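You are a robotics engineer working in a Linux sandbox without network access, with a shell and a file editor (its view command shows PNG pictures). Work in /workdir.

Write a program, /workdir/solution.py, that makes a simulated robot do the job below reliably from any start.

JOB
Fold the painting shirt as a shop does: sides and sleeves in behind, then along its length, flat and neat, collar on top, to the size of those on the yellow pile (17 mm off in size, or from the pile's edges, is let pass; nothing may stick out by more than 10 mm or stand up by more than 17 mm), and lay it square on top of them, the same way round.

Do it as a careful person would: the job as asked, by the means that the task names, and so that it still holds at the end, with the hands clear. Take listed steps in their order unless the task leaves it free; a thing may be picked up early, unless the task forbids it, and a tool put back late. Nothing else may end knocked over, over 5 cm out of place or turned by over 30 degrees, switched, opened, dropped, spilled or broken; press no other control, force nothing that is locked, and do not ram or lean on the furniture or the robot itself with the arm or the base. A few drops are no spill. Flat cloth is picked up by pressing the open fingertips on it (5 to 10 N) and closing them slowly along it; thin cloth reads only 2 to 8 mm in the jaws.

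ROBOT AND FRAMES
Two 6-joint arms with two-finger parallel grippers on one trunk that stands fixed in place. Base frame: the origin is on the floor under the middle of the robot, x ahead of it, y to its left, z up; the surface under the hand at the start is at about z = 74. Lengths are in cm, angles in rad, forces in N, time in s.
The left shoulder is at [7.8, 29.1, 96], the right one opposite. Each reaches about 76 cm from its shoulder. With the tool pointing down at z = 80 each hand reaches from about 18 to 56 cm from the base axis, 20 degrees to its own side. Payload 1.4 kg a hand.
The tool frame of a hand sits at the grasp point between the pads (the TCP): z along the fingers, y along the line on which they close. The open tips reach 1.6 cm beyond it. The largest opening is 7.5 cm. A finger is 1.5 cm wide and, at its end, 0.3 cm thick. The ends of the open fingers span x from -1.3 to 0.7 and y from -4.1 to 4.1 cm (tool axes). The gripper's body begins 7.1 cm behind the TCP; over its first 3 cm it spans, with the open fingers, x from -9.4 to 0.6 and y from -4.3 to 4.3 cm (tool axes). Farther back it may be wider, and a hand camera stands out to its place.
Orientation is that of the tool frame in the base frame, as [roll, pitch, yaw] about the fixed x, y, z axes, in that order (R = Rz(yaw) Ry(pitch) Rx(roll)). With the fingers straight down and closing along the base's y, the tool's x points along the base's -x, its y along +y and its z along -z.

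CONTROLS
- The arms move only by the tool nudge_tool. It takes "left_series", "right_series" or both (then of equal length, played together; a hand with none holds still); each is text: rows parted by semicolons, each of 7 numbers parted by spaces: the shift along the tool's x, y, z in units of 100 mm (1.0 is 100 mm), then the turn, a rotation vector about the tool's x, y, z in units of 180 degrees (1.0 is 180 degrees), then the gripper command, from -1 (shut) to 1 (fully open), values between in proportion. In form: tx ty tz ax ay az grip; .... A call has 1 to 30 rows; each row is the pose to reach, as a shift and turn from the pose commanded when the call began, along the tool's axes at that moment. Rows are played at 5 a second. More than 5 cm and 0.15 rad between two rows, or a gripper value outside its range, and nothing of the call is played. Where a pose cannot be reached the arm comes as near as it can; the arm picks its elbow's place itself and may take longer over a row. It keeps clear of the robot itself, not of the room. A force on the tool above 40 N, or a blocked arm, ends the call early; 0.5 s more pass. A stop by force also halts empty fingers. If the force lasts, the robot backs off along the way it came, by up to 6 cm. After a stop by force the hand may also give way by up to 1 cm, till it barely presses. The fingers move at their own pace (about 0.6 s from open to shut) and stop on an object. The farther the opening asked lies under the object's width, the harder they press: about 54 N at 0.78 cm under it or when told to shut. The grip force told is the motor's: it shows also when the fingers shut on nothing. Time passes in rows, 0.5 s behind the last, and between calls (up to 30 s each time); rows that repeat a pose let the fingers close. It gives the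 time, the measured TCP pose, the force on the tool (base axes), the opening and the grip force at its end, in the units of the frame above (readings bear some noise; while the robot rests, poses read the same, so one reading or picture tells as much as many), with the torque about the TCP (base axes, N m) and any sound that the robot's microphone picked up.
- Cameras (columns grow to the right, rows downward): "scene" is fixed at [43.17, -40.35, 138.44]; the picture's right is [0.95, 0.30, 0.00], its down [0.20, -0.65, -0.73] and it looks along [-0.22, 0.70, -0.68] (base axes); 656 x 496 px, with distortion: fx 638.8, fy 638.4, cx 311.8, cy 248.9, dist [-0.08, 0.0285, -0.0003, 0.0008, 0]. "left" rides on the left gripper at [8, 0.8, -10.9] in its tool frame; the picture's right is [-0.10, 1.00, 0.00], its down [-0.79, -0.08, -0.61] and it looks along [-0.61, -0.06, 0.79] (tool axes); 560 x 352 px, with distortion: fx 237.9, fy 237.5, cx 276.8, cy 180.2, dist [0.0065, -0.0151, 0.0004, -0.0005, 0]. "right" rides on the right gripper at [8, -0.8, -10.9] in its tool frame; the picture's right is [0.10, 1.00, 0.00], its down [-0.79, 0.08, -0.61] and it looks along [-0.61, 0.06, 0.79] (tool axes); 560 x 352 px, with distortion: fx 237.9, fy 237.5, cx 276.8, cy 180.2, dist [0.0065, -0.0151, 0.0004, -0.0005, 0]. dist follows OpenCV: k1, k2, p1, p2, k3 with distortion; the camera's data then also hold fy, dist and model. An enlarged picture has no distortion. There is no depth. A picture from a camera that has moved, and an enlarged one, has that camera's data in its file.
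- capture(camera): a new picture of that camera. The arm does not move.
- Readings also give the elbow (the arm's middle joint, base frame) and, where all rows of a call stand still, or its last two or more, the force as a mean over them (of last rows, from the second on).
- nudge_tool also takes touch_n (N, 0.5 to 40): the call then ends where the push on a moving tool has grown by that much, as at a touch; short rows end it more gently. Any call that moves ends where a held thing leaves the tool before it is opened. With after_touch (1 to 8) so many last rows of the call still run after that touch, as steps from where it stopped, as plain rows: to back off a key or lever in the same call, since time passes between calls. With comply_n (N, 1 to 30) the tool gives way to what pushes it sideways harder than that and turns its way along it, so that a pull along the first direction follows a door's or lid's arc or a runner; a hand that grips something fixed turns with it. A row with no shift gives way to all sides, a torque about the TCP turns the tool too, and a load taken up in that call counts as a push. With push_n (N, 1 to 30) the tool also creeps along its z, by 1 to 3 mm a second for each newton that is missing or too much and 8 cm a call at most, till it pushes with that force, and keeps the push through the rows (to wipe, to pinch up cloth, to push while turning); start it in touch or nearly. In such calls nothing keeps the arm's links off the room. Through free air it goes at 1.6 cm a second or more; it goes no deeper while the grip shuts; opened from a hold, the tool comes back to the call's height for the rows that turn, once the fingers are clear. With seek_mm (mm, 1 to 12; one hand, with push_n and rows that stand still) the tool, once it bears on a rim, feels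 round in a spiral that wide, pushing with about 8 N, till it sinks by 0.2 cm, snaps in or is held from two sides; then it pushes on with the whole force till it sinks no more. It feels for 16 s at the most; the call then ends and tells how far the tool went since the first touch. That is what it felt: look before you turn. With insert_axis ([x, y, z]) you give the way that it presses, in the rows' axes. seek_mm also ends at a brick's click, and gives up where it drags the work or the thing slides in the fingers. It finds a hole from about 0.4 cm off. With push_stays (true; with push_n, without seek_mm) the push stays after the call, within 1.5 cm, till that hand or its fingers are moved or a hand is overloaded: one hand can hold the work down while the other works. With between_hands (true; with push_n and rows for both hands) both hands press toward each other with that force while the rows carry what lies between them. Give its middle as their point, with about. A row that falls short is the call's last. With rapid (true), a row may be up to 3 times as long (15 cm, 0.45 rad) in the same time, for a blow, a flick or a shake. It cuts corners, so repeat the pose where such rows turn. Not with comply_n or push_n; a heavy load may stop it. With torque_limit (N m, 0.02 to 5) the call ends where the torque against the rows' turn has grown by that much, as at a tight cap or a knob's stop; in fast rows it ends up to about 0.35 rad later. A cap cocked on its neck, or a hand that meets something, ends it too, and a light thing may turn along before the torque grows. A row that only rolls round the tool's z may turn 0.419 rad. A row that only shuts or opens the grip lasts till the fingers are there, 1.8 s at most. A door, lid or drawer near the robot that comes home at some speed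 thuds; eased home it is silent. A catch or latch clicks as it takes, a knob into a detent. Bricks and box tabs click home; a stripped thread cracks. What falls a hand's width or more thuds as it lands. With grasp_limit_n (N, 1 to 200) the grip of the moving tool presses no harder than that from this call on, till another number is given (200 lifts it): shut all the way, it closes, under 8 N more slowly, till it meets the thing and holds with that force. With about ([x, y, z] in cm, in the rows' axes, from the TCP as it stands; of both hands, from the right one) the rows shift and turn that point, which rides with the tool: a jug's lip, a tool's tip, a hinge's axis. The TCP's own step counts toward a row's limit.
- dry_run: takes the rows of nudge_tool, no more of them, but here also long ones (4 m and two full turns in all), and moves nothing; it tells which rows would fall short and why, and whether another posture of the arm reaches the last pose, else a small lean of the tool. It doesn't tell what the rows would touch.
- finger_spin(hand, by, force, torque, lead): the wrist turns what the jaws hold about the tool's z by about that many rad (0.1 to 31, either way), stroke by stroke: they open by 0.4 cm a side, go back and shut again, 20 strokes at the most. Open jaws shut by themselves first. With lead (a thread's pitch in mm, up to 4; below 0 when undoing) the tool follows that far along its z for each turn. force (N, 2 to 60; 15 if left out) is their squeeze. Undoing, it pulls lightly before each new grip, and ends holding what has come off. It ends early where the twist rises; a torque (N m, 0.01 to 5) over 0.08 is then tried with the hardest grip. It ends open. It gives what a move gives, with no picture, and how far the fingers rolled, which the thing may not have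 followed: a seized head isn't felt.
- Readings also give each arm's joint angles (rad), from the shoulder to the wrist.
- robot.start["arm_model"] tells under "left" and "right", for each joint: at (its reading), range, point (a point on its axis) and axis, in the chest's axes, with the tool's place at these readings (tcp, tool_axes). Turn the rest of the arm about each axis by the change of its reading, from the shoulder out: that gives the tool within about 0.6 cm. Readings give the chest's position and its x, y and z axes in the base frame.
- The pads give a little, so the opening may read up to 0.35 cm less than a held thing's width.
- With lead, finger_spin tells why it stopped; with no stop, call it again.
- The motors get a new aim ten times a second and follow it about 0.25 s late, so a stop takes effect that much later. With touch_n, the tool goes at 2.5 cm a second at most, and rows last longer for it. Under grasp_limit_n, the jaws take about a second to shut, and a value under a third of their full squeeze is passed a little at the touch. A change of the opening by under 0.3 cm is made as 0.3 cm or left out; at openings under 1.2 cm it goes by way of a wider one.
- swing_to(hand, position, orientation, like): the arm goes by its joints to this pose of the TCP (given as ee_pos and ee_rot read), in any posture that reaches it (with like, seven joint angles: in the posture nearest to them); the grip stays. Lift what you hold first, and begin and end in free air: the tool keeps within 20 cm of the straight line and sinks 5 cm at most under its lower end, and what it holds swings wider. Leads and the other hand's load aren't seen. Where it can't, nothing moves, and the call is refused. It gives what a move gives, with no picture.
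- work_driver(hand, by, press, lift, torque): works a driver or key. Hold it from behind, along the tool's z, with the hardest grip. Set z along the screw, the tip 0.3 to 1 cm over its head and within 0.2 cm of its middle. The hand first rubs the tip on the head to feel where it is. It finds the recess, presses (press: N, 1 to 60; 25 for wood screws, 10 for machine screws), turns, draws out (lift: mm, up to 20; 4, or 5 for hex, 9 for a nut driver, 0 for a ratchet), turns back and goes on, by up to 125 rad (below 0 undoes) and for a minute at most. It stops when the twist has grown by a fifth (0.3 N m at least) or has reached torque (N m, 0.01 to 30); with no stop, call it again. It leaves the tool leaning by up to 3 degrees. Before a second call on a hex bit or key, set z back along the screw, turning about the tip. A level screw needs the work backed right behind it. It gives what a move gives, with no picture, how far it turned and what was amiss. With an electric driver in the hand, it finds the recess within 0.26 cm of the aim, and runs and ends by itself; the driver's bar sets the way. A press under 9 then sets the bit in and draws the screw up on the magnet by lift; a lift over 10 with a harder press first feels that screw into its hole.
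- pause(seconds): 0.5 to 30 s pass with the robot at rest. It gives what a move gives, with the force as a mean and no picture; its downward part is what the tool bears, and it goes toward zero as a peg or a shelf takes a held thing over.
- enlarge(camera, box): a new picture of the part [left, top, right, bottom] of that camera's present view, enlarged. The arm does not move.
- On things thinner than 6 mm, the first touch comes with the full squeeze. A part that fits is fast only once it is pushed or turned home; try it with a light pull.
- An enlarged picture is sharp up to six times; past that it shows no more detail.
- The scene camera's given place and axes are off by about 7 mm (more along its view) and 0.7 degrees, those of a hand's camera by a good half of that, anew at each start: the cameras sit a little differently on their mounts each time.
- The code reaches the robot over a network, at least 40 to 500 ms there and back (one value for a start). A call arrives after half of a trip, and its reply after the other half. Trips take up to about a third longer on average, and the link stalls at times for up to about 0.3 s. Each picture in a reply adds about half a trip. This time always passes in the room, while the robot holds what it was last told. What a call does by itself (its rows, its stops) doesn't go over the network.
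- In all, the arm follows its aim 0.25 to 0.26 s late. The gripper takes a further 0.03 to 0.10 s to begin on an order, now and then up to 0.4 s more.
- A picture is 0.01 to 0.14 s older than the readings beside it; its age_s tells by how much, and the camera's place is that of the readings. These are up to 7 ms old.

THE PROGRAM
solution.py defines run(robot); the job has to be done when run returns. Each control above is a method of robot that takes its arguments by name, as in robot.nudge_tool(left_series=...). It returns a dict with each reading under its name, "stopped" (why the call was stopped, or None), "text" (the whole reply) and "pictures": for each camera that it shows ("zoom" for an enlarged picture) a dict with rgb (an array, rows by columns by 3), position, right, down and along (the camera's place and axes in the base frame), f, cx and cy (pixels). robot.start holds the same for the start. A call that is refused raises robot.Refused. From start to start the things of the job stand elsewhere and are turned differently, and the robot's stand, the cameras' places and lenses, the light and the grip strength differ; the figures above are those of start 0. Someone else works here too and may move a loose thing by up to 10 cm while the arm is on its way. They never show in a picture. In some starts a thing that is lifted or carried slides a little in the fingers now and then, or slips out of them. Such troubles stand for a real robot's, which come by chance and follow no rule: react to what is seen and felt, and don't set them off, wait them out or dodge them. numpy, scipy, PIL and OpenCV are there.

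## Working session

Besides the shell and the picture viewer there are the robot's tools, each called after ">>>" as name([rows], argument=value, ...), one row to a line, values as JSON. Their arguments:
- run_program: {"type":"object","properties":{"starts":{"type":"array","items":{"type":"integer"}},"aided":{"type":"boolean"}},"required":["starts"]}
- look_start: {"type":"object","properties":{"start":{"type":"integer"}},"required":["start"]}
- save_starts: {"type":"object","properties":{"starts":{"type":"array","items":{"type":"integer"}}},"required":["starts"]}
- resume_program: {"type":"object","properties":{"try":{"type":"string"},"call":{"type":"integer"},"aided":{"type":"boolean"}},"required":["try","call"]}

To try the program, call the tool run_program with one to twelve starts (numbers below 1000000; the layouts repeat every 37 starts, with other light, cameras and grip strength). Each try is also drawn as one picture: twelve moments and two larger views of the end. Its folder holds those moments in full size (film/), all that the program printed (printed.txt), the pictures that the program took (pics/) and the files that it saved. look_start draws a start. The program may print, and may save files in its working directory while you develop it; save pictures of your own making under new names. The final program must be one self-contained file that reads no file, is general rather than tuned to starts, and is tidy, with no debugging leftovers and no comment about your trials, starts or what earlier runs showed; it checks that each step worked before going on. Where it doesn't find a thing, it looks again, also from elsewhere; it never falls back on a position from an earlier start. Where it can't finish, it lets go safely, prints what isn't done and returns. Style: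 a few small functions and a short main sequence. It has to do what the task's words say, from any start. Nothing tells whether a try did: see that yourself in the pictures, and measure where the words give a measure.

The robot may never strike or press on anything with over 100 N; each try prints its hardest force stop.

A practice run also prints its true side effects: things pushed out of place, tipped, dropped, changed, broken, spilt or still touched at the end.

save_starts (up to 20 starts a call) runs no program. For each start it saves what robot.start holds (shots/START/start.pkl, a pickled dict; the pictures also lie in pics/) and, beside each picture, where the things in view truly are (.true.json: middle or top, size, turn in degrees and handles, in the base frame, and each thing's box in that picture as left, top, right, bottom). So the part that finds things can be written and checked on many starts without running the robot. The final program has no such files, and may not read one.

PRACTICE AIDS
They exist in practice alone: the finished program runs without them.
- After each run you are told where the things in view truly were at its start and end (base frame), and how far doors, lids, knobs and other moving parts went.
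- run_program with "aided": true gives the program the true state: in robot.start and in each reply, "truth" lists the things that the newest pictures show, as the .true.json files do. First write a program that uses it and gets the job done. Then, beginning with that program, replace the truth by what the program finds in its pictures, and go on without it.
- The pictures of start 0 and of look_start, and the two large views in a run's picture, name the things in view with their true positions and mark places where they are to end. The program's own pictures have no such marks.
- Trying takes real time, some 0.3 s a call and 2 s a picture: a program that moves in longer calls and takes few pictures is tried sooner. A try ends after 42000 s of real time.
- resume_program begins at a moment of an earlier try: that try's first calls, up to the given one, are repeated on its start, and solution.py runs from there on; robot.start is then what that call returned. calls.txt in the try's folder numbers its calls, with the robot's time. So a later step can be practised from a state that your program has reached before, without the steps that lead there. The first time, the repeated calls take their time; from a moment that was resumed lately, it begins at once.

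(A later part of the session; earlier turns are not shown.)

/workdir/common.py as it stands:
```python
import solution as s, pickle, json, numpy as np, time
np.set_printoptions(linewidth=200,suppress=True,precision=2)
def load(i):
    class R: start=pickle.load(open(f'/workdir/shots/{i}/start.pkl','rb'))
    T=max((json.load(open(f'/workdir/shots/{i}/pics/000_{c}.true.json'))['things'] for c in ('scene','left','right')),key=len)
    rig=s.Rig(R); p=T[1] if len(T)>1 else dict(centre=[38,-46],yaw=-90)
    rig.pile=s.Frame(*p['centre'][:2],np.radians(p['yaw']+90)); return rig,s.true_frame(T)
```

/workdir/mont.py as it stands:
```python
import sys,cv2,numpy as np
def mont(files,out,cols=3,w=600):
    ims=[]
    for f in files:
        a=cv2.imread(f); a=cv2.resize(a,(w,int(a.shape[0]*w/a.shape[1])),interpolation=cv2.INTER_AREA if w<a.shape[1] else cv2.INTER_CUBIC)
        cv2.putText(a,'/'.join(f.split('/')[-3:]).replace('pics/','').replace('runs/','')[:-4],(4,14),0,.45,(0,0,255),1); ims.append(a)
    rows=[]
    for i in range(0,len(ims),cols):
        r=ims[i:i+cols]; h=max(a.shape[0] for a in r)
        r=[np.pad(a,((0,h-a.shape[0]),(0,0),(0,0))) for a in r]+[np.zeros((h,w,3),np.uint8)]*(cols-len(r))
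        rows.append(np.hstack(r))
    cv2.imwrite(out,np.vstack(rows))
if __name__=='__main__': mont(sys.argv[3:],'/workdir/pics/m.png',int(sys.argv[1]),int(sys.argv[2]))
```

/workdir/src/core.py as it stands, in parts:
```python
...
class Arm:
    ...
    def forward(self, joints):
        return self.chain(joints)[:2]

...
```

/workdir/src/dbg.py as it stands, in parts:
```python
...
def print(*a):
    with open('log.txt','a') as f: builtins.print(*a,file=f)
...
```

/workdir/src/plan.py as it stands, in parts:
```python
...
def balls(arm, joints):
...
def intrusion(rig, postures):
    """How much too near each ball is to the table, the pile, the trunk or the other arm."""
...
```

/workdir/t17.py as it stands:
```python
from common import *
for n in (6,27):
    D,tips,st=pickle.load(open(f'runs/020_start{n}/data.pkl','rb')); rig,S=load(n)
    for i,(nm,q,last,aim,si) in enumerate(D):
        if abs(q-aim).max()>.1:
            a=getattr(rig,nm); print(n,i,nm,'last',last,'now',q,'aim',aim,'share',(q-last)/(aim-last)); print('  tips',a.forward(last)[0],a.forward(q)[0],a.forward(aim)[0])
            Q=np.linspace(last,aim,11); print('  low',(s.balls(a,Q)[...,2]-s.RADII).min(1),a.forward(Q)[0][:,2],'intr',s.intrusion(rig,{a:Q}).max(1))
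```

```bash
cd /workdir && sed -i 's/max()>.1:/max()>.03:/' t17.py && python t17.py; head -8 runs/020_start6/calls.txt | cut -c1-200; cat runs/020_start6/printed.txt | head
```

```text
6 2 left last [-0.3  -0.09  1.89  1.11  1.57  0.01] now [-0.21 -0.54  1.98  1.31  1.48 -1.62] aim [-0.21 -0.54  1.98  1.32  1.46 -1.69] share [1.03 1.   0.97 0.93 0.88 0.96]
  tips [30.92 37.73 96.53] [ 27.05  37.44 103.94] [ 26.98  37.2  103.78]
  low [103.26 103.21 103.13 103.03 102.91 102.77 102.6  102.42 102.22 101.99 101.75] [ 96.53  97.34  98.11  98.87  99.61 100.33 101.04 101.74 102.43 103.12 103.78] intr [0. 0. 0. 0. 0. 0. 0. 0. 0. 0. 0.]
6 3 left last [-0.21 -0.54  1.98  1.31  1.48 -1.62] now [ 0.41 -0.71  2.25  1.11  1.69  0.06] aim [ 0.42 -0.71  2.25  1.09  1.7   0.12] share [1.   1.   0.99 0.92 0.92 0.97]
  tips [ 27.05  37.44 103.94] [22.36 24.78 98.06] [22.77 24.63 98.14]
  low [101.76 101.66 101.56 101.45 101.35 101.24 101.13 101.01 100.89 100.77 100.65] [103.94 103.32 102.71 102.09 101.48 100.87 100.28  99.7   99.15  98.62  98.14] intr [0. 0. 0. 0. 0. 0. 0. 0. 0. 0. 0.]
6 5 left last [ 1.06  0.61  1.    1.47  1.78 -0.25] now [1.11 0.37 1.33 1.28 2.03 0.59] aim [1.11 0.36 1.33 1.26 2.05 0.65] share [1.02 0.98 1.   0.89 0.92 0.94]
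  tips [29.44 -1.34 97.47] [27.47 -0.49 98.44] [27.98 -1.03 98.66]
  low [101.34 101.5  101.64 101.78 101.91 102.04 102.16 102.28 102.39 102.5  102.59] [97.47 97.65 97.8  97.93 98.06 98.17 98.27 98.37 98.46 98.56 98.66] intr [0. 0. 0. 0. 0. 0. 0. 0. 0. 0. 0.]
6 6 left last [1.11 0.37 1.33 1.28 2.03 0.59] now [-0.11  0.38  1.41  1.43  1.3  -1.57] aim [-0.11  0.37  1.41  1.44  1.27 -1.63] share [1.   2.02 0.94 0.95 0.96 0.98]
  tips [27.47 -0.49 98.44] [40.84 33.45 95.15] [40.82 32.97 95.21]
  low [102.58 102.58 102.57 102.57 102.57 102.57 102.57 102.56 102.56 102.37 102.22] [98.44 98.09 97.81 97.54 97.25 96.93 96.56 96.17 95.79 95.45 95.21] intr [0. 0. 0. 0. 0. 0. 0. 0. 0. 0. 0.]
6 7 left last [-0.11  0.38  1.41  1.43  1.3  -1.57] now [ 0.95 -0.16  1.83  1.34  1.75  1.9 ] aim [ 0.95 -0.17  1.84  1.33  1.77  1.94] share [1.   0.99 0.99 0.88 0.97 0.99]
  tips [40.84 33.45 95.15] [21.26  7.02 99.87] [21.75  6.89 99.95]
  low [102.15 102.74 102.92 103.06 103.17 103.25 103.3  103.31 103.29 103.24 103.16] [95.15 96.03 96.89 97.64 98.23 98.66 98.94 99.14 99.32 99.57 99.95] intr [0. 0. 0. 0. 0. 0. 0. 0. 0. 0. 0.]
6 8 left last [ 0.95 -0.16  1.83  1.34  1.75  1.9 ] now [ 0.43  0.28  1.36  1.24  1.83 -0.52] aim [ 0.43  0.28  1.35  1.24  1.84 -0.57] share [1.   0.98 0.98 0.96 0.92 0.98]
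  tips [21.26  7.02 99.87] [ 42.21  21.1  101.27] [ 42.74  21.21 101.44]
  low [103.17 103.23 103.28 103.31 103.31 103.29 103.25 103.19 103.1  103.   102.87] [ 99.87 100.   100.1  100.19 100.28 100.39 100.53 100.7  100.92 101.17 101.44] intr [0. 0. 0. 0. 0. 0. 0. 0. 0. 0. 0.]
6 9 left last [ 0.43  0.28  1.36  1.24  1.83 -0.52] now [1.13 0.5  1.01 1.47 2.04 0.32] aim [1.13 0.5  1.   1.5  2.06 0.37] share [1.   0.98 0.99 0.9  0.9  0.95]
  tips [ 42.21  21.1  101.27] [ 28.74  -1.66 102.16] [ 28.69  -1.21 102.24]
  low [102.89 102.82 102.75 102.67 102.58 102.49 102.4  102.3  102.19 102.08 101.96] [101.27 101.41 101.54 101.66 101.78 101.88 101.97 102.05 102.12 102.19 102.24] intr [0. 0. 0. 0. 0. 0. 0. 0. 0. 0. 0.]
6 10 left last [1.13 0.5  1.01 1.47 2.04 0.32] now [-0.26  0.13  1.76  1.05  0.93  0.14] aim [-0.27  0.12  1.76  1.03  0.89  0.13] share [1.   0.99 1.   0.96 0.97 0.93]
  tips [ 28.74  -1.66 102.16] [38.44 26.91 98.22] [38.78 26.63 98.63]
  low [101.98 102.17 102.35 102.51 102.66 102.79 102.91 103.01 102.23 101.51 100.87] [102.16 101.04 100.09  99.31  98.71  98.29  98.04  97.96  98.03  98.26  98.63] intr [0. 0. 0. 0. 0. 0. 0. 0. 0. 0. 0.]
6 11 left last [-0.26  0.13  1.76  1.05  0.93  0.14] now [0.94 0.14 1.5  1.48 1.84 1.26] aim [0.94 0.14 1.5  1.5  1.88 1.29] share [1.   0.88 0.98 0.96 0.97 0.97]
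  tips [38.44 26.91 98.22] [ 24.14   6.43 100.25] [ 24.39   6.87 100.35]
  low [100.75 101.38 101.8  102.2  102.77 103.21 103.21 103.21 103.2  103.2  103.2 ] [ 98.22  98.13  98.09  98.1   98.17  98.31  98.52  98.81  99.2   99.71 100.35] intr [0. 0. 0. 0. 0. 0. 0. 0. 0. 0. 0.]
6 12 left last [0.94 0.14 1.5  1.48 1.84 1.26] now [1.07 0.7  1.05 1.49 1.88 0.36] aim [1.07 0.7  1.04 1.5  1.89 0.3 ] share [1.   0.99 0.99 0.78 0.77 0.94]
  tips [ 24.14   6.43 100.25] [27.45 -0.95 93.22] [27.78 -0.66 93.2 ]
  low [103.2  103.1  102.96 102.79 102.58 102.35 102.08 101.52 100.51  99.21  97.86] [100.25  99.79  99.28  98.71  98.09  97.41  96.68  95.89  95.05  94.15  93.2 ] intr [0. 0. 0. 0. 0. 0. 0. 0. 0. 0. 0.]
6 15 left last [-0.14  0.83  0.99  1.4   1.14 -0.64] now [-0.41  0.57  1.3   1.49  1.08 -1.05] aim [-0.41  0.56  1.31  1.5   1.06 -1.1 ] share [0.99 0.96 0.97 0.93 0.76 0.9 ]
  tips [47.45 30.88 88.76] [39.02 38.74 92.4 ] [38.94 38.51 92.63]
  low [93.62 94.01 94.38 94.75 95.11 95.45 95.79 96.11 96.43 96.73 97.03] [88.76 89.2  89.63 90.04 90.45 90.84 91.23 91.6  91.95 92.3  92.63] intr [0. 0. 0. 0. 0. 0. 0. 0. 0. 0. 0.]
6 16 left last [-0.41  0.57  1.3   1.49  1.08 -1.05] now [ 0.69  0.04  1.85  0.94  1.36 -0.29] aim [ 0.7   0.03  1.87  0.9   1.38 -0.26] share [1.   0.98 0.98 0.95 0.93 0.96]
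  tips [39.02 38.74 92.4 ] [28.75  7.63 94.53] [29.22  7.42 94.67]
  low [ 96.83  97.45  98.05  98.63  99.17  99.67 100.13 100.54 100.89 101.18 101.41] [92.4  92.67 92.94 93.19 93.43 93.66 93.88 94.08 94.28 94.48 94.67] intr [0. 0. 0. 0. 0. 0. 0. 0. 0. 0. 0.]
6 18 left last [0.26 1.05 0.51 1.39 1.16 0.62] now [0.19 0.7  0.63 1.49 1.55 0.04] aim [ 0.19  0.69  0.64  1.5   1.59 -0.02] share [1.02 0.97 0.9  0.93 0.91 0.91]
  tips [51.76  7.63 92.22] [ 50.27  20.97 102.03] [ 50.    21.89 102.14]
  low [ 95.54  97.08  98.47  98.79  99.11  99.41  99.7   99.99 100.26 100.53 100.78] [ 92.22  93.07  93.94  94.85  95.79  96.76  97.77  98.81  99.88 100.99 102.14] intr [0. 0. 0. 0. 0. 0. 0. 0. 0. 0. 0.]
6 19 left last [0.19 0.7  0.63 1.49 1.55 0.04] now [0.99 0.23 1.5  1.5  1.8  1.62] aim [0.99 0.22 1.51 1.5  1.82 1.68] share [1.   0.99 0.99 1.74 0.93 0.96]
  tips [ 50.27  20.97 102.03] [22.89  3.94 97.66] [23.28  3.93 97.63]
  low [100.7  101.03 101.34 101.63 101.9  102.15 102.37 102.57 102.75 102.91 103.03] [102.03 101.8  101.55 101.25 100.91 100.51 100.05  99.52  98.94  98.31  97.63] intr [0. 0. 0. 0. 0. 0. 0. 0. 0. 0. 0.]
6 20 left last [0.99 0.23 1.5  1.5  1.8  1.62] now [ 0.49  0.02  1.65  1.24  1.36 -0.5 ] aim [ 0.49  0.01  1.65  1.22  1.34 -0.56] share [1.   0.97 0.96 0.93 0.96 0.97]
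  tips [22.89  3.94 97.66] [ 31.22  14.65 100.1 ] [ 31.56  14.28 100.15]
  low [103.02 103.07 103.12 103.16 103.2  103.23 103.26 103.28 103.29 103.3  103.31] [ 97.66  97.98  98.31  98.63  98.92  99.17  99.38  99.56  99.73  99.91 100.15] intr [0. 0. 0. 0. 0. 0. 0. 0. 0. 0. 0.]
6 21 left last [ 0.49  0.02  1.65  1.24  1.36 -0.5 ] now [ 0.31  0.65  0.86  1.41  1.31 -1.65] aim [ 0.31  0.65  0.87  1.43  1.29 -1.7 ] share [1.   1.   1.01 0.92 0.8  0.96]
  tips [ 31.22  14.65 100.1 ] [51.55 14.84 98.69] [51.14 14.69 98.47]
  low [103.31 103.27 103.19 103.07 102.9  102.7  102.45 102.15 101.82 101.45 101.05] [100.1  100.33 100.48 100.53 100.49 100.36 100.15  99.85  99.47  99.    98.47] intr [0. 0. 0. 0. 0. 0. 0. 0. 0. 0. 0.]
6 22 left last [ 0.31  0.65  0.86  1.41  1.31 -1.65] now [-0.19  1.1   0.65  1.48  1.1  -0.15] aim [-0.19  1.11  0.64  1.5   1.08 -0.09] share [1.   0.98 0.96 0.83 0.91 0.96]
  tips [51.55 14.84 98.69] [50.57 30.74 85.92] [50.45 30.07 86.09]
  low [101.04 100.73 100.39 100.05  99.39  97.56  95.81  94.16  92.61  91.14  89.17] [98.69 97.08 95.54 94.07 92.69 91.4  90.2  89.08 88.02 87.03 86.09] intr [0. 0. 0. 0. 0. 0. 0. 0. 0. 0. 0.]
6 23 left last [-0.19  1.1   0.65  1.48  1.1  -0.15] now [ 0.87  0.48  1.27  1.35  2.01 -1.18] aim [ 0.87  0.47  1.28  1.33  2.05 -1.21] share [1.   0.99 0.99 0.9  0.96 0.96]
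  tips [50.57 30.74 85.92] [39.67  7.96 98.79] [40.38  8.04 99.47]
  low [ 89.49  91.02  92.53  94.    95.41  96.74  97.5   98.23  98.97  99.75 100.58] [85.92 86.47 87.21 88.15 89.28 90.61 92.11 93.76 95.56 97.47 99.47] intr [0. 0. 0. 0. 0. 0. 0. 0. 0. 0. 0.]
6 24 left last [ 0.87  0.48  1.27  1.35  2.01 -1.18] now [0.59 0.46 1.75 0.46 2.01 0.15] aim [0.58 0.46 1.75 0.42 2.   0.21] share [1.   0.79 1.   0.95 0.3  0.96]
  tips [39.67  7.96 98.79] [46.36 11.71 86.  ] [47.15 10.74 86.35]
  low [100.38  99.2   98.16  97.28  96.55  95.81  94.59  93.53  92.64  91.94  90.42] [98.79 97.45 96.09 94.7  93.33 91.98 90.67 89.44 88.29 87.25 86.35] intr [0. 0. 0. 0. 0. 0. 0. 0. 0. 0. 0.]
6 25 left last [0.59 0.46 1.75 0.46 2.01 0.15] now [1.13 0.69 1.22 0.97 1.95 1.23] aim [1.13 0.69 1.21 1.02 1.95 1.3 ] share [1.   0.97 0.99 0.91 0.96 0.94]
  tips [46.36 11.71 86.  ] [ 29.38 -13.41  88.57] [ 28.92 -12.75  88.28]
  low [90.79 90.97 91.22 91.55 91.95 92.41 92.92 93.47 94.06 94.59 94.81] [86.   86.1  86.24 86.41 86.61 86.83 87.08 87.36 87.65 87.96 88.28] intr [0. 0. 0. 0. 0. 0. 0. 0. 0. 0. 0.]
6 27 left last [ 0.77 -0.35  1.86  1.24  1.67  1.49] now [ 0.34  0.25  1.34  1.48  1.71 -1.89] aim [ 0.34  0.26  1.33  1.5   1.72 -1.94] share [1.   0.99 0.98 0.94 0.88 0.99]
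  tips [ 23.13   9.68 103.96] [ 42.59  24.35 102.34] [ 42.63  24.37 102.27]
  low [102.64 102.85 103.02 103.16 103.25 103.3  103.31 103.28 103.2  103.09 102.93] [103.96 103.48 103.15 103.   102.99 103.08 103.19 103.24 103.14 102.83 102.27] intr [0. 0. 0. 0. 0. 0. 0. 0. 0. 0. 0.]
6 28 left last [ 0.34  0.25  1.34  1.48  1.71 -1.89] now [ 0.75 -0.09  1.68  1.23  1.39  0.02] aim [ 0.75 -0.1   1.68  1.21  1.38  0.08] share [1.   0.99 0.99 0.93 0.96 0.97]
  tips [ 42.59  24.35 102.34] [ 24.08   8.59 102.45] [ 23.96   7.98 102.58]
  low [102.96 103.05 103.13 103.19 103.24 103.28 103.3  103.31 103.31 103.29 103.26] [102.34 102.38 102.36 102.29 102.19 102.1  102.04 102.04 102.12 102.3  102.58] intr [0. 0. 0. 0. 0. 0. 0. 0. 0. 0. 0.]
6 30 left last [ 0.05  0.79  0.62  1.48  1.55 -0.29] now [ 0.18  0.39  1.12  1.51  1.37 -1.01] aim [ 0.18  0.39  1.13  1.5   1.35 -1.06] share [0.99 0.99 1.   1.64 0.91 0.93]
  tips [52.13 28.36 98.54] [ 42.35  23.72 101.62] [ 42.72  23.41 101.73]
  low [100.04 100.35 100.65 100.93 101.2  101.46 101.69 101.92 102.13 102.32 102.5 ] [ 98.54  99.01  99.45  99.86 100.24 100.58 100.88 101.15 101.38 101.57 101.73] intr [0. 0. 0. 0. 0. 0. 0. 0. 0. 0. 0.]
6 32 left last [ 0.21  0.48  0.94  1.5   1.16 -1.02] now [ 0.14 -0.09  1.81  1.1   1.3  -1.98] aim [ 0.13 -0.09  1.82  1.07  1.31 -2.02] share [0.98 1.   1.   0.93 0.93 0.96]
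  tips [ 45.13  17.57 103.24] [ 40.12  24.45 100.32] [ 40.95  24.52 100.67]
  low [102.04 102.32 102.57 102.78 102.96 103.1  103.21 103.28 103.31 103.3  103.26] [103.24 103.21 103.14 103.03 102.87 102.65 102.38 102.05 101.66 101.2  100.67] intr [0. 0. 0. 0. 0. 0. 0. 0. 0. 0. 0.]
6 33 left last [ 0.14 -0.09  1.81  1.1   1.3  -1.98] now [0.65 0.61 1.13 1.26 1.69 0.47] aim [0.65 0.61 1.12 1.28 1.71 0.53] share [1.   0.99 0.99 0.92 0.96 0.98]
  tips [ 40.12  24.45 100.32] [39.29  4.8  93.45] [39.27  4.92 93.36]
  low [103.26 103.31 103.3  103.23 103.11 102.94 102.71 102.43 102.1  101.61 100.51] [100.32  99.79  99.27  98.75  98.21  97.64  97.    96.27  95.42  94.46  93.36] intr [0. 0. 0. 0. 0. 0. 0. 0. 0. 0. 0.]
6 34 left last [0.65 0.61 1.13 1.26 1.69 0.47] now [0.55 0.51 1.28 1.37 1.86 0.82] aim [0.55 0.5  1.29 1.38 1.88 0.86] share [0.99 0.92 0.96 0.9  0.89 0.89]
  tips [39.29  4.8  93.45] [38.13 12.41 93.87] [38.02 12.82 94.09]
  low [100.65 100.61 100.57 100.52 100.48 100.43 100.39 100.35 100.31 100.27 100.24] [93.45 93.5  93.56 93.61 93.67 93.73 93.8  93.87 93.94 94.01 94.09] intr [0. 0. 0. 0. 0. 0. 0. 0. 0. 0. 0.]
6 35 left last [0.55 0.51 1.28 1.37 1.86 0.82] now [1.01 0.26 1.29 1.48 1.75 1.61] aim [1.01 0.25 1.29 1.5  1.74 1.67] share [0.99 0.96 0.66 0.91 0.93 0.93]
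  tips [38.13 12.41 93.87] [ 24.18  -1.32 102.25] [ 23.88  -1.3  102.51]
  low [100.1  101.15 102.19 102.31 102.43 102.54 102.64 102.73 102.82 102.9  102.98] [ 93.87  94.7   95.54  96.39  97.24  98.11  98.98  99.86 100.74 101.62 102.51] intr [0. 0. 0. 0. 0. 0. 0. 0. 0. 0. 0.]
6 36 left last [1.01 0.26 1.29 1.48 1.75 1.61] now [0.5  0.4  1.04 1.49 1.37 0.03] aim [ 0.49  0.4   1.04  1.5   1.35 -0.03] share [0.99 0.97 0.98 0.25 0.94 0.96]
  tips [ 24.18  -1.32 102.25] [ 36.38   9.26 103.71] [ 36.27   9.29 103.7 ]
  low [102.95 102.91 102.86 102.81 102.77 102.71 102.66 102.6  102.55 102.49 102.42] [102.25 102.4  102.57 102.75 102.93 103.11 103.27 103.4  103.52 103.62 103.7 ] intr [0. 0. 0. 0. 0. 0. 0. 0. 0. 0. 0.]
6 37 left last [0.5  0.4  1.04 1.49 1.37 0.03] now [ 0.15  0.61  1.23  1.21  1.3  -1.86] aim [ 0.15  0.62  1.23  1.19  1.29 -1.92] share [1.   0.97 0.99 0.95 0.87 0.97]
  tips [ 36.38   9.26 103.71] [51.42 22.53 90.9 ] [51.93 22.16 90.72]
  low [102.44 102.35 102.25 102.14 102.03 101.92 101.8  101.48  99.98  98.49  97.03] [103.71 102.37 101.04  99.71  98.38  97.07  95.76  94.48  93.2   91.95  90.72] intr [0. 0. 0. 0. 0. 0. 0. 0. 0. 0. 0.]
6 38 left last [ 0.15  0.61  1.23  1.21  1.3  -1.86] now [ 0.29  0.36  1.63  0.91  1.39 -0.1 ] aim [ 0.29  0.36  1.63  0.89  1.4  -0.04] share [1.   1.   1.   0.95 0.93 0.97]
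  tips [51.42 22.53 90.9 ] [41.33 16.61 90.49] [41.7  16.34 90.61]
  low [97.37 97.49 97.61 97.73 97.85 97.97 97.93 97.72 97.51 97.3  97.09] [90.9  90.85 90.8  90.75 90.71 90.68 90.65 90.62 90.61 90.6  90.61] intr [0. 0. 0. 0. 0. 0. 0. 0. 0. 0. 0.]
6 39 left last [ 0.29  0.36  1.63  0.91  1.39 -0.1 ] now [1.15 0.43 1.48 1.03 1.88 0.11] aim [1.15 0.43 1.47 1.04 1.91 0.12] share [1.   0.96 0.99 0.89 0.94 0.94]
  tips [41.33 16.61 90.49] [26.58 -3.29 92.34] [26.85 -2.78 92.41]
  low [97.02 97.32 97.64 97.99 98.07 97.99 97.93 97.89 97.86 97.86 97.88] [90.49 90.51 90.57 90.66 90.8  90.97 91.18 91.43 91.72 92.04 92.41] intr [0. 0. 0. 0. 0. 0. 0. 0. 0. 0. 0.]
6 40 left last [1.15 0.43 1.48 1.03 1.88 0.11] now [ 0.03  0.24  1.66  0.78  1.2  -1.81] aim [ 0.03  0.23  1.66  0.77  1.17 -1.87] share [1.   0.98 1.01 0.95 0.96 0.97]
  tips [26.58 -3.29 92.34] [51.79 26.02 96.76] [52.29 25.47 97.38]
  low [ 98.03  98.4   98.75  99.07  99.33  99.54  99.71  99.87 100.05 100.29 100.63] [92.34 92.52 92.71 92.94 93.22 93.57 94.02 94.61 95.35 96.27 97.38] intr [0. 0. 0. 0. 0. 0. 0. 0. 0. 0. 0.]
6 41 left last [ 0.03  0.24  1.66  0.78  1.2  -1.81] now [ 0.18  0.58  1.02  1.45  0.97 -0.7 ] aim [ 0.18  0.59  1.01  1.5   0.95 -0.64] share [0.99 0.97 0.98 0.93 0.93 0.95]
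  tips [51.79 26.02 96.76] [43.67 14.98 98.82] [42.56 14.68 99.07]
  low [100.34 100.66 101.08 101.62 101.92 101.81 101.94 102.03 101.84 101.64 101.43] [96.76 96.55 96.42 96.38 96.45 96.61 96.89 97.27 97.77 98.37 99.07] intr [0. 0. 0. 0. 0. 0. 0. 0. 0. 0. 0.]
6 42 left last [ 0.18  0.58  1.02  1.45  0.97 -0.7 ] now [0.53 0.71 0.95 1.38 1.75 0.51] aim [0.53 0.71 0.95 1.36 1.79 0.57] share [1.   0.98 0.99 0.84 0.94 0.95]
  tips [43.67 14.98 98.82] [43.37  9.15 93.79] [44.09  9.34 93.71]
  low [101.49 101.42 101.34 101.26 101.17 101.09 101.01 100.92 100.83 100.75 100.47] [98.82 98.11 97.45 96.85 96.3  95.78 95.3  94.84 94.42 94.04 93.71] intr [0. 0. 0. 0. 0. 0. 0. 0. 0. 0. 0.]
6 43 left last [0.53 0.71 0.95 1.38 1.75 0.51] now [ 0.09  0.87  0.81  1.48  1.48 -1.72] aim [ 0.09  0.88  0.81  1.5   1.46 -1.78] share [1.   0.95 0.94 0.87 0.94 0.98]
< truncated lines 104-366 >
...0.73  99.61  98.39] [101.48 101.55 101.52 101.39 101.16 100.82 100.39  99.87  99.25  98.55  97.77] intr [0. 0. 0. 0. 0. 0. 0. 0. 0. 0. 0.]
27 52 right last [ 0.44  0.14  1.86  0.57  1.62 -2.  ] now [-0.13  1.12  0.52  1.46  1.05 -0.52] aim [-0.13  1.13  0.51  1.5   1.03 -0.48] share [1.   0.99 1.   0.96 0.96 0.97]
  tips [ 49.54 -15.09  97.16] [ 54.21 -29.3   87.4 ] [ 53.33 -28.68  87.51]
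  low [98.22 98.62 98.95 98.69 98.22 97.8  97.43 96.42 94.74 93.12 91.62] [97.16 96.16 95.07 93.92 92.75 91.62 90.55 89.59 88.76 88.06 87.51] intr [0. 0. 0. 0. 0. 0. 0. 0. 0. 0. 0.]
27 53 right last [-0.13  1.12  0.52  1.46  1.05 -0.52] now [-0.26  0.96  0.84  1.48  0.84 -0.5 ] aim [-0.27  0.95  0.85  1.5   0.81 -0.51] share [0.99 0.96 0.99 0.57 0.87 2.63]
  tips [ 54.21 -29.3   87.4 ] [ 48.98 -30.71  89.77] [ 48.8  -30.28  90.41]
  low [91.9  91.88 91.88 91.88 91.89 91.91 91.94 91.98 92.03 92.09 92.16] [87.4  87.64 87.9  88.16 88.44 88.74 89.05 89.37 89.71 90.05 90.41] intr [0. 0. 0. 0. 0. 0. 0. 0. 0. 0. 0.]
27 54 right last [-0.26  0.96  0.84  1.48  0.84 -0.5 ] now [0.67 0.1  1.66 1.   1.63 1.97] aim [0.67 0.1  1.66 0.98 1.65 2.02] share [1.   0.99 0.99 0.96 0.97 0.98]
  tips [ 48.98 -30.71  89.77] [ 36.25  -1.79 100.22] [ 37.09  -1.87 100.55]
  low [ 91.82  93.76  95.33  96.6   97.96  99.32 100.61 101.76 102.71 103.12 103.25] [ 89.77  91.2   92.52  93.69  94.74  95.68  96.56  97.43  98.36  99.39 100.55] intr [0. 0. 0. 0. 0. 0. 0. 0. 0. 0. 0.]
27 55 right last [0.67 0.1  1.66 1.   1.63 1.97] now [ 0.27  0.62  1.29  1.15  1.14 -0.48] aim [ 0.27  0.62  1.28  1.16  1.12 -0.53] share [1.   0.99 0.98 0.92 0.96 0.98]
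  tips [ 36.25  -1.79 100.22] [ 43.58 -13.65  90.  ] [ 43.48 -13.5   90.01]
  low [103.24 103.17 102.79 102.14 101.4  100.6   99.76  98.71  97.55  96.36  95.18] [100.22  99.13  98.12  97.16  96.22  95.3   94.35  93.35  92.3   91.18  90.01] intr [0. 0. 0. 0. 0. 0. 0. 0. 0. 0. 0.]
27 56 right last [ 0.27  0.62  1.29  1.15  1.14 -0.48] now [ 0.48 -0.13  2.11  0.97  1.38  1.32] aim [ 0.49 -0.14  2.11  0.95  1.4   1.38] share [0.98 0.99 0.99 0.9  0.93 0.97]
  tips [ 43.58 -13.65  90.  ] [ 26.3  -10.53  93.75] [ 26.9  -10.35  93.78]
  low [95.24 96.17 97.03 97.79 98.34 98.55 98.66 98.66 98.54 98.29 97.9 ] [90.   91.03 91.94 92.71 93.33 93.8  94.1  94.25 94.25 94.09 93.78] intr [0. 0. 0. 0. 0. 0. 0. 0. 0. 0. 0.]
27 58 right last [0.49 0.75 0.73 1.47 1.67 0.64] now [0.3  0.95 0.5  1.41 0.93 0.41] aim [0.3  0.95 0.5  1.4  0.87 0.39] share [0.99 0.99 1.01 0.78 0.92 0.91]
  tips [45.46 -7.78 97.44] [48.98 -3.81 98.95] [48.84 -3.12 99.58]
  low [100.33 100.18 100.03  99.87  99.71  99.54  99.37  99.2   99.03  98.85  98.67] [97.44 97.27 97.19 97.21 97.31 97.5  97.77 98.12 98.54 99.03 99.58] intr [0. 0. 0. 0. 0. 0. 0. 0. 0. 0. 0.]
27 59 right last [0.3  0.95 0.5  1.41 0.93 0.41] now [0.88 0.25 1.35 1.44 1.96 0.55] aim [0.88 0.25 1.36 1.41 2.01 0.57] share [  1.     1.     0.99 -13.51   0.95   0.91]
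  tips [48.98 -3.81 98.95] [ 30.01  -8.48 101.3 ] [ 30.96  -8.63 101.35]
  low [ 98.69  99.3   99.88 100.42 100.92 101.38 101.79 102.16 102.47 102.74 102.96] [ 98.95  98.84  98.8   98.83  98.94  99.13  99.4   99.76 100.21 100.74 101.35] intr [0. 0. 0. 0. 0. 0. 0. 0. 0. 0. 0.]
27 60 right last [0.88 0.25 1.35 1.44 1.96 0.55] now [ 0.15  0.36  1.45  0.93  1.26 -1.25] aim [ 0.14  0.37  1.45  0.91  1.23 -1.3 ] share [1.   0.98 0.98 0.97 0.95 0.97]
  tips [ 30.01  -8.48 101.3 ] [ 50.68 -21.94  95.95] [ 51.25 -21.44  96.08]
  low [102.95 102.92 102.88 102.85 102.81 102.77 102.74 102.7  102.65 101.96 101.25] [101.3  100.55  99.83  99.13  98.45  97.81  97.24  96.74  96.37  96.14  96.08] intr [0. 0. 0. 0. 0. 0. 0. 0. 0. 0. 0.]
27 62 right last [ 0.26 -0.26  2.36  0.67  1.22 -0.66] now [ 0.2  -0.53  2.31  0.65  1.37  0.42] aim [ 0.2  -0.53  2.3   0.64  1.39  0.48] share [1.02 0.99 0.95 0.63 0.9  0.95]
  tips [ 29.44 -19.92  89.12] [ 31.38 -19.34  98.02] [ 31.73 -19.3   98.37]
  low [ 94.94  95.54  96.13  96.72  97.32  97.95  98.61  99.33 100.1  100.95 101.78] [89.12 89.92 90.74 91.58 92.45 93.34 94.27 95.24 96.24 97.28 98.37] intr [0. 0. 0. 0. 0. 0. 0. 0. 0. 0. 0.]
27 63 right last [ 0.2  -0.53  2.31  0.65  1.37  0.42] now [-0.01  0.31  1.67  1.13  1.01 -1.06] aim [-0.01  0.31  1.67  1.15  0.98 -1.11] share [0.99 1.   1.   0.94 0.93 0.96]
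  tips [ 31.38 -19.34  98.02] [ 39.59 -23.87  91.91] [ 39.22 -23.56  92.09]
  low [101.54 101.69 101.85 101.95 101.88 101.51 100.98 100.31  99.49  98.55  97.17] [98.02 97.61 97.2  96.77 96.31 95.8  95.22 94.57 93.83 93.01 92.09] intr [0. 0. 0. 0. 0. 0. 0. 0. 0. 0. 0.]
27 64 right last [-0.01  0.31  1.67  1.13  1.01 -1.06] now [0.44 0.93 0.49 1.45 1.19 0.45] aim [0.44 0.92 0.5  1.46 1.2  0.49] share [1.   1.01 1.01 0.97 0.92 0.97]
  tips [ 39.59 -23.87  91.91] [46.39 -1.2  97.77] [46.23 -1.43 97.58]
  low [ 97.37  98.11  98.75  99.36  99.91 100.41 100.85 100.43  99.96  99.46  98.93] [91.91 92.78 93.6  94.36 95.04 95.65 96.19 96.65 97.04 97.35 97.58] intr [0. 0. 0. 0. 0. 0. 0. 0. 0. 0. 0.]
27 65 right last [0.44 0.93 0.49 1.45 1.19 0.45] now [ 0.52 -0.08  1.75  1.28  1.78 -1.2 ] aim [ 0.52 -0.09  1.76  1.26  1.8  -1.24] share [0.98 0.99 0.99 0.89 0.96 0.98]
  tips [46.39 -1.2  97.77] [ 34.06 -23.15 101.64] [ 34.58 -23.3  101.76]
  low [ 98.9   99.76 100.54 101.24 101.84 102.35 102.75 103.04 103.23 103.3  103.26] [ 97.77  98.42  99.06  99.67 100.24 100.76 101.2  101.55 101.78 101.86 101.76] intr [0. 0. 0. 0. 0. 0. 0. 0. 0. 0. 0.]
27 66 right last [ 0.52 -0.08  1.75  1.28  1.78 -1.2 ] now [-0.21  0.22  1.86  0.98  1.11 -0.63] aim [-0.21  0.23  1.87  0.96  1.06 -0.6 ] share [1.   0.98 0.99 0.95 0.94 0.95]
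  tips [ 34.06 -23.15 101.64] [ 36.79 -30.72  89.74] [ 37.14 -30.04  89.84]
  low [103.26 103.29 103.3  103.3  102.71 101.79 100.42  98.94  97.49  96.1   94.76] [101.64 100.02  98.49  97.04  95.69  94.44  93.29  92.26  91.34  90.53  89.84] intr [0. 0. 0. 0. 0. 0. 0. 0. 0. 0. 0.]
27 68 right last [ 0.77  0.05  1.82  0.66  1.46 -0.27] now [ 0.28  0.73  0.67  1.46  1.5  -0.29] aim [ 0.28  0.74  0.65  1.5   1.5  -0.29] share [1.   0.98 0.98 0.95 0.95 0.85]
  tips [34.01 -2.01 97.14] [ 49.85 -17.44  99.85] [ 49.35 -17.68  99.86]
  low [101.32 102.54 103.1  102.93 102.72 102.45 102.13 101.77 101.36 100.91 100.42] [ 97.14  97.84  98.44  98.94  99.36  99.67  99.89 100.02 100.06 100.    99.86] intr [0. 0. 0. 0. 0. 0. 0. 0. 0. 0. 0.]
27 69 right last [ 0.28  0.73  0.67  1.46  1.5  -0.29] now [0.96 0.17 1.56 1.16 1.76 1.68] aim [0.96 0.16 1.57 1.13 1.78 1.74] share [1.   0.99 0.99 0.93 0.93 0.97]
  tips [ 49.85 -17.44  99.85] [27.48  2.2  98.9 ] [28.04  2.47 99.01]
  low [100.51 100.91 101.29 101.63 101.94 102.23 102.48 102.7  102.89 103.04 103.16] [ 99.85 100.03 100.16 100.22 100.22 100.15 100.02  99.84  99.61  99.33  99.01] intr [0. 0. 0. 0. 0. 0. 0. 0. 0. 0. 0.]
27 70 right last [0.96 0.17 1.56 1.16 1.76 1.68] now [ 0.72  0.49  1.11  1.29  1.77 -1.9 ] aim [ 0.72  0.5   1.11  1.31  1.77 -1.95] share [0.99 0.98 0.98 0.91 2.48 0.99]
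  tips [27.48  2.2  98.9 ] [ 46.13  -5.39 101.05] [ 46.13  -5.32 100.86]
  low [103.14 103.08 103.   102.91 102.8  102.69 102.57 102.43 102.28 102.12 101.96] [ 98.9   98.63  98.49  98.51  98.69  99.01  99.43  99.9  100.33 100.67 100.86] intr [0. 0. 0. 0. 0. 0. 0. 0. 0. 0. 0.]
27 71 right last [ 0.72  0.49  1.11  1.29  1.77 -1.9 ] now [ 0.87  0.65  0.79  1.48  1.67 -0.42] aim [ 0.87  0.66  0.78  1.5   1.66 -0.36] share [1.   0.93 0.95 0.9  0.94 0.96]
  tips [ 46.13  -5.39 101.05] [ 36.35   0.69 100.48] [ 35.84   0.71 100.34]
  low [102.   101.91 101.82 101.72 101.63 101.53 101.43 101.32 101.22 101.11 101.  ] [101.05 101.02 100.96 100.88 100.79 100.69 100.59 100.5  100.42 100.37 100.34] intr [0. 0. 0. 0. 0. 0. 0. 0. 0. 0. 0.]
27 73 right last [-0.24 -0.64  2.33  1.    1.23 -1.33] now [ 0.57  0.13  1.56  1.12  1.67 -1.87] aim [ 0.57  0.14  1.55  1.14  1.71 -1.9 ] share [1.   0.99 0.99 0.82 0.93 0.95]
  tips [ 27.52 -33.21  96.46] [ 43.05 -13.57 102.12] [ 43.04 -14.14 102.16]
  low [101.11 101.59 102.02 102.39 102.7  102.95 103.13 103.25 103.3  103.28 103.2 ] [ 96.46  97.51  98.46  99.32 100.08 100.73 101.26 101.67 101.96 102.13 102.16] intr [0. 0. 0. 0. 0. 0. 0. 0. 0. 0. 0.]
27 74 right last [ 0.57  0.13  1.56  1.12  1.67 -1.87] now [ 1.05  0.85  1.04  0.87  2.26 -1.41] aim [ 1.05  0.86  1.03  0.86  2.31 -1.39] share [1.   0.99 0.98 0.94 0.93 0.95]
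  tips [ 43.05 -13.57 102.12] [45.58  8.68 94.24] [46.02  8.47 94.69]
  low [103.21 103.08 102.89 102.33 101.13  99.83  98.43  96.94  95.38  93.74  92.05] [102.12 101.71 101.23 100.67 100.04  99.34  98.55  97.7   96.76  95.76  94.69] intr [0. 0. 0. 0. 0. 0. 0. 0. 0. 0. 0.]
27 75 right last [ 1.05  0.85  1.04  0.87  2.26 -1.41] now [ 0.29  0.53  1.28  1.14  1.38 -1.37] aim [ 0.29  0.53  1.28  1.15  1.32 -1.36] share [1.   0.98 0.99 0.94 0.94 0.84]
  tips [45.58  8.68 94.24] [ 49.09 -17.85  92.85] [ 48.3  -17.14  92.91]
  low [92.08 92.59 93.18 93.84 94.58 95.4  96.3  97.29 98.35 98.94 99.6 ] [94.24 93.63 93.09 92.64 92.29 92.06 91.95 91.97 92.14 92.45 92.91] intr [0. 0. 0. 0. 0. 0. 0. 0. 0. 0. 0.]
27 76 right last [ 0.29  0.53  1.28  1.14  1.38 -1.37] now [ 0.33  0.5   1.    1.47  1.55 -0.56] aim [ 0.33  0.5   1.    1.5   1.57 -0.5 ] share [0.94 0.92 0.98 0.92 0.89 0.93]
  tips [ 49.09 -17.85  92.85] [ 43.73 -19.32 100.75] [ 43.04 -19.65 101.03]
  low [ 99.41 100.32 101.23 101.83 101.85 101.87 101.89 101.91 101.93 101.94 101.96] [ 92.85  93.64  94.44  95.25  96.07  96.9   97.73  98.56  99.39 100.21 101.03] intr [0. 0. 0. 0. 0. 0. 0. 0. 0. 0. 0.]
27 77 right last [ 0.33  0.5   1.    1.47  1.55 -0.56] now [ 0.06  0.76  0.99  1.48  1.2  -0.32] aim [ 0.06  0.77  0.99  1.5   1.15 -0.3 ] share [0.99 0.97 0.6  0.5  0.87 0.91]
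  tips [ 43.73 -19.32 100.75] [ 44.29 -22.4   92.11] [ 44.07 -21.54  92.4 ]
  low [101.95 101.8  101.65 101.49 101.32 101.15 100.97 100.04  98.89  97.71  96.54] [100.75  99.73  98.75  97.81  96.91  96.05  95.24  94.47  93.74  93.05  92.4 ] intr [0. 0. 0. 0. 0. 0. 0. 0. 0. 0. 0.]
27 78 right last [ 0.06  0.76  0.99  1.48  1.2  -0.32] now [ 1.02 -0.54  2.32  0.66  1.81 -1.04] aim [ 1.03 -0.54  2.33  0.62  1.84 -1.06] share [1.   0.99 0.99 0.96 0.96 0.97]
  tips [ 44.29 -22.4   92.11] [ 27.24 -10.85  99.24] [ 27.85 -10.65  99.88]
  low [ 96.67  98.97 100.92 102.55 102.99 103.23 103.3  103.17 102.86 102.37 101.54] [92.11 93.37 94.57 95.7  96.74 97.66 98.45 99.08 99.54 99.81 99.88] intr [0. 0. 0. 0. 0. 0. 0. 0. 0. 0. 0.]
27 81 right last [ 1.09  1.05  0.49  1.29  2.44 -1.87] now [-0.01  0.28  1.36  1.01  1.33 -0.26] aim [-0.01  0.27  1.36  0.99  1.29 -0.21] share [1.   0.99 0.99 0.92 0.96 0.97]
  tips [ 46.24  11.4  101.06] [ 48.29 -27.28 101.3 ] [ 48.59 -26.49 101.66]
  low [ 97.31  97.95  98.86  99.82 100.42 100.97 101.47 101.92 102.3  102.63 102.89] [101.06 100.81 100.49 100.15  99.85  99.65  99.61  99.75 100.13 100.77 101.66] intr [0. 0. 0. 0. 0. 0. 0. 0. 0. 0. 0.]
27 82 right last [-0.01  0.28  1.36  1.01  1.33 -0.26] now [ 0.13  0.8   0.94  1.46  1.25 -1.01] aim [ 0.12  0.81  0.92  1.5   1.24 -1.06] share [1.01 0.98 0.96 0.92 0.89 0.93]
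  tips [ 48.29 -27.28 101.3 ] [ 47.58 -22.58  90.29] [ 47.13 -22.62  90.45]
  low [102.87 102.7  102.49 102.26 102.   101.71 101.39 100.23  98.99  97.71  96.4 ] [101.3  100.19  99.09  98.    96.91  95.83  94.75  93.67  92.59  91.52  90.45] intr [0. 0. 0. 0. 0. 0. 0. 0. 0. 0. 0.]
27 83 right last [ 0.13  0.8   0.94  1.46  1.25 -1.01] now [ 0.04  0.35  1.99  0.63  0.72 -1.04] aim [ 0.03  0.34  1.99  0.6   0.7  -1.04] share [0.97 0.99 1.   0.96 0.96 1.21]
  tips [ 47.58 -22.58  90.29] [ 40.   -17.7   85.71] [ 40.7  -17.38  86.14]
  low [96.38 95.71 95.05 94.39 93.75 92.51 91.18 89.88 88.6  87.36 86.15] [90.29 89.71 89.16 88.64 88.16 87.72 87.32 86.96 86.64 86.37 86.14] intr [0. 0. 0. 0. 0. 0. 0. 0. 0. 0. 0.]
27 84 right last [ 0.04  0.35  1.99  0.63  0.72 -1.04] now [ 0.57  0.24  1.71  0.88  1.71 -1.97] aim [ 0.57  0.23  1.7   0.91  1.78 -2.02] share [0.99 0.99 0.96 0.89 0.94 0.95]
  tips [ 40.   -17.7   85.71] [ 45.57 -12.86  95.24] [ 45.78 -13.75  95.92]
  low [86.28 87.57 89.21 91.16 93.01 93.82 94.87 96.01 96.62 97.44 98.47] [85.71 85.6  85.76 86.19 86.89 87.84 89.04 90.47 92.11 93.93 95.92] intr [0. 0. 0. 0. 0. 0. 0. 0. 0. 0. 0.]
27 85 right last [ 0.57  0.24  1.71  0.88  1.71 -1.97] now [ 0.01  0.64  1.06  1.15  1.17 -1.89] aim [ 0.    0.64  1.06  1.18  1.13 -1.87] share [1.   0.99 1.   0.91 0.92 0.84]
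  tips [ 45.57 -12.86  95.24] [ 57.69 -26.71  95.57] [ 56.92 -25.9   95.33]
  low [ 98.16  98.55  98.94  99.32  99.7  100.08 100.29 100.25 100.2  100.16 100.12] [95.24 95.17 95.1  95.06 95.03 95.03 95.04 95.08 95.14 95.22 95.33] intr [0. 0. 0. 0. 0. 0. 0. 0. 0. 0. 0.]
27 86 right last [ 0.01  0.64  1.06  1.15  1.17 -1.89] now [-0.3   0.38  1.21  1.48  1.13  0.05] aim [-0.3   0.38  1.21  1.5   1.11  0.1 ] share [0.99 1.   1.02 0.97 0.77 0.97]
  tips [ 57.69 -26.71  95.57] [ 40.3  -32.1  102.04] [ 40.21 -31.69 102.36]
  low [100.28 101.03 101.45 101.6  101.75 101.9  102.04 102.17 102.29 102.41 102.52] [ 95.57  95.76  96.06  96.46  97.    97.65  98.43  99.31 100.27 101.3  102.36] intr [0. 0. 0. 0. 0. 0. 0. 0. 0. 0. 0.]
27 87 right last [-0.3   0.38  1.21  1.48  1.13  0.05] now [ 1.17  0.45  1.46  1.5   2.29 -0.26] aim [ 1.17  0.45  1.47  1.5   2.32 -0.27] share [1.   1.02 0.98 1.68 0.97 0.96]
  tips [ 40.3  -32.1  102.04] [29.04 -8.48 98.84] [29.52 -8.45 99.2 ]
  low [102.52 102.49 102.46 102.43 102.4  101.57 100.42  99.42  98.59  97.91  97.39] [102.04 100.39  99.04  98.    97.29  96.89  96.8   97.01  97.5   98.24  99.2 ] intr [0. 0. 0. 0. 0. 0. 0. 0. 0. 0. 0.]
27 88 right last [ 1.17  0.45  1.46  1.5   2.29 -0.26] now [ 0.57 -0.2   1.96  0.67  1.19  0.56] aim [ 0.57 -0.2   1.97  0.62  1.13  0.61] share [0.99 0.99 0.99 0.94 0.95 0.95]
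  tips [29.04 -8.48 98.84] [ 29.83  -3.88 102.64] [ 29.74  -2.71 103.82]
  low [ 97.39  98.12  99.1  100.33 101.32 102.49 103.28 103.3  103.27 103.2  103.08] [ 98.84  97.41  96.28  95.56  95.31  95.58  96.36  97.64  99.37 101.46 103.82] intr [0. 0. 0. 0. 0. 0. 0. 0. 0. 0. 0.]
27 89 right last [ 0.57 -0.2   1.96  0.67  1.19  0.56] now [ 0.11 -0.22  2.05  1.1   1.25  1.32] aim [ 0.1  -0.23  2.05  1.14  1.27  1.38] share [0.99 0.92 1.01 0.92 0.83 0.93]
  tips [ 29.83  -3.88 102.64] [ 30.17 -17.42  98.41] [ 29.64 -17.71  98.3 ]
  low [103.09 103.08 103.07 103.07 103.06 103.06 102.61 102.09 101.66 101.33 101.1 ] [102.64 102.05 101.51 101.01 100.54 100.11  99.7   99.32  98.96  98.62  98.3 ] intr [0. 0. 0. 0. 0. 0. 0. 0. 0. 0. 0.]
27 90 right last [ 0.11 -0.22  2.05  1.1   1.25  1.32] now [0.16 0.39 1.48 1.07 1.31 0.22] aim [0.16 0.4  1.47 1.08 1.32 0.16] share [0.99 0.99 0.99 1.28 0.86 0.95]
  tips [ 30.17 -17.42  98.41] [ 42.48 -18.28  93.79] [ 42.55 -18.67  93.67]
  low [101.06 101.31 101.49 101.59 101.61 101.55 101.4  101.17 100.74 100.1   99.4 ] [98.41 98.39 98.26 98.02 97.68 97.24 96.7  96.07 95.35 94.55 93.67] intr [0. 0. 0. 0. 0. 0. 0. 0. 0. 0. 0.]
1 1.2 s swing_to
2 2.5 s swing_to
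3 4.3 s swing_to
4 4.4 s capture
5 6.6 s swing_to
6 6.7 s capture
7 8.6 s swing_to
8 8.6 s capture
```

```bash
cd /workdir && cat > t17.py <<'E'
from common import *
for n in (6,27):
    D,tips,st=pickle.load(open(f'runs/020_start{n}/data.pkl','rb')); rig,S=load(n)
    for i in range(3,len(D)):
        nm,q,last=D[i][:3]; prev=D[i-1][1]
        if D[i-1][0]==nm and abs(prev-last).max()>.02:
            a=getattr(rig,nm); print(n,i,nm,'from',prev,'stopped at',last,'tips',a.forward(prev)[0],a.forward(last)[0],'intr',s.intrusion(rig,{a:last[None]}).max(),'low',(s.balls(a,last)[...,2]-s.RADII).min())
E
python t17.py | head
```

```text
6 54 right from [ 0.59 -0.31  1.94  1.26  1.43  2.  ] stopped at [ 1.16 -0.63  2.36  1.15  1.75  0.25] tips [ 24.51  -9.51 102.24] [ 13.5  -18.16  93.65] intr 1.1041455323672071 low 100.42830359772626
27 40 left from [-0.23  0.08  2.26  0.76  1.04  0.59] stopped at [-0.46  0.25  1.96  1.07  1.1   0.02] tips [31.   24.09 87.49] [31.26 33.16 89.01] intr 0.0 low 91.56130519662703
```

```bash
cd /workdir && grep -n -A1 swing_to runs/020_start27/calls.txt | grep -B1 -A1 "^7[89]\|^80" | head; ls runs/020_start27/pics | sed -n '76,90p' | tr '\n' ' '; ls runs/020_start27/film | tr '\n' ' '; python mont.py 3 560 shots/27/pics/000_scene.png shots/27/pics/000_left.png $(ls runs/020_start27/film/* | sed -n '6p')
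```

```text
77:77 85.0 s swing_to
78-78 85.2 s capture
79:79 87.1 s swing_to
80:80 89.6 s swing_to
81-81 89.8 s capture
084_left.png 086_left.json 086_left.png 089_left.json 089_left.png 091_left.json 091_left.png 095_left.json 095_left.png 097_left.json 097_left.png 099_left.json 099_left.png 102_left.json 102_left.png 00_0s.png 01_20s.png 02_32s.png 03_52s.png 04_71s.png 05_83s.png 06_101s.png 07_114s.png 08_134s.png 09_160s.png 10_179s.png 11_210s.png 
```

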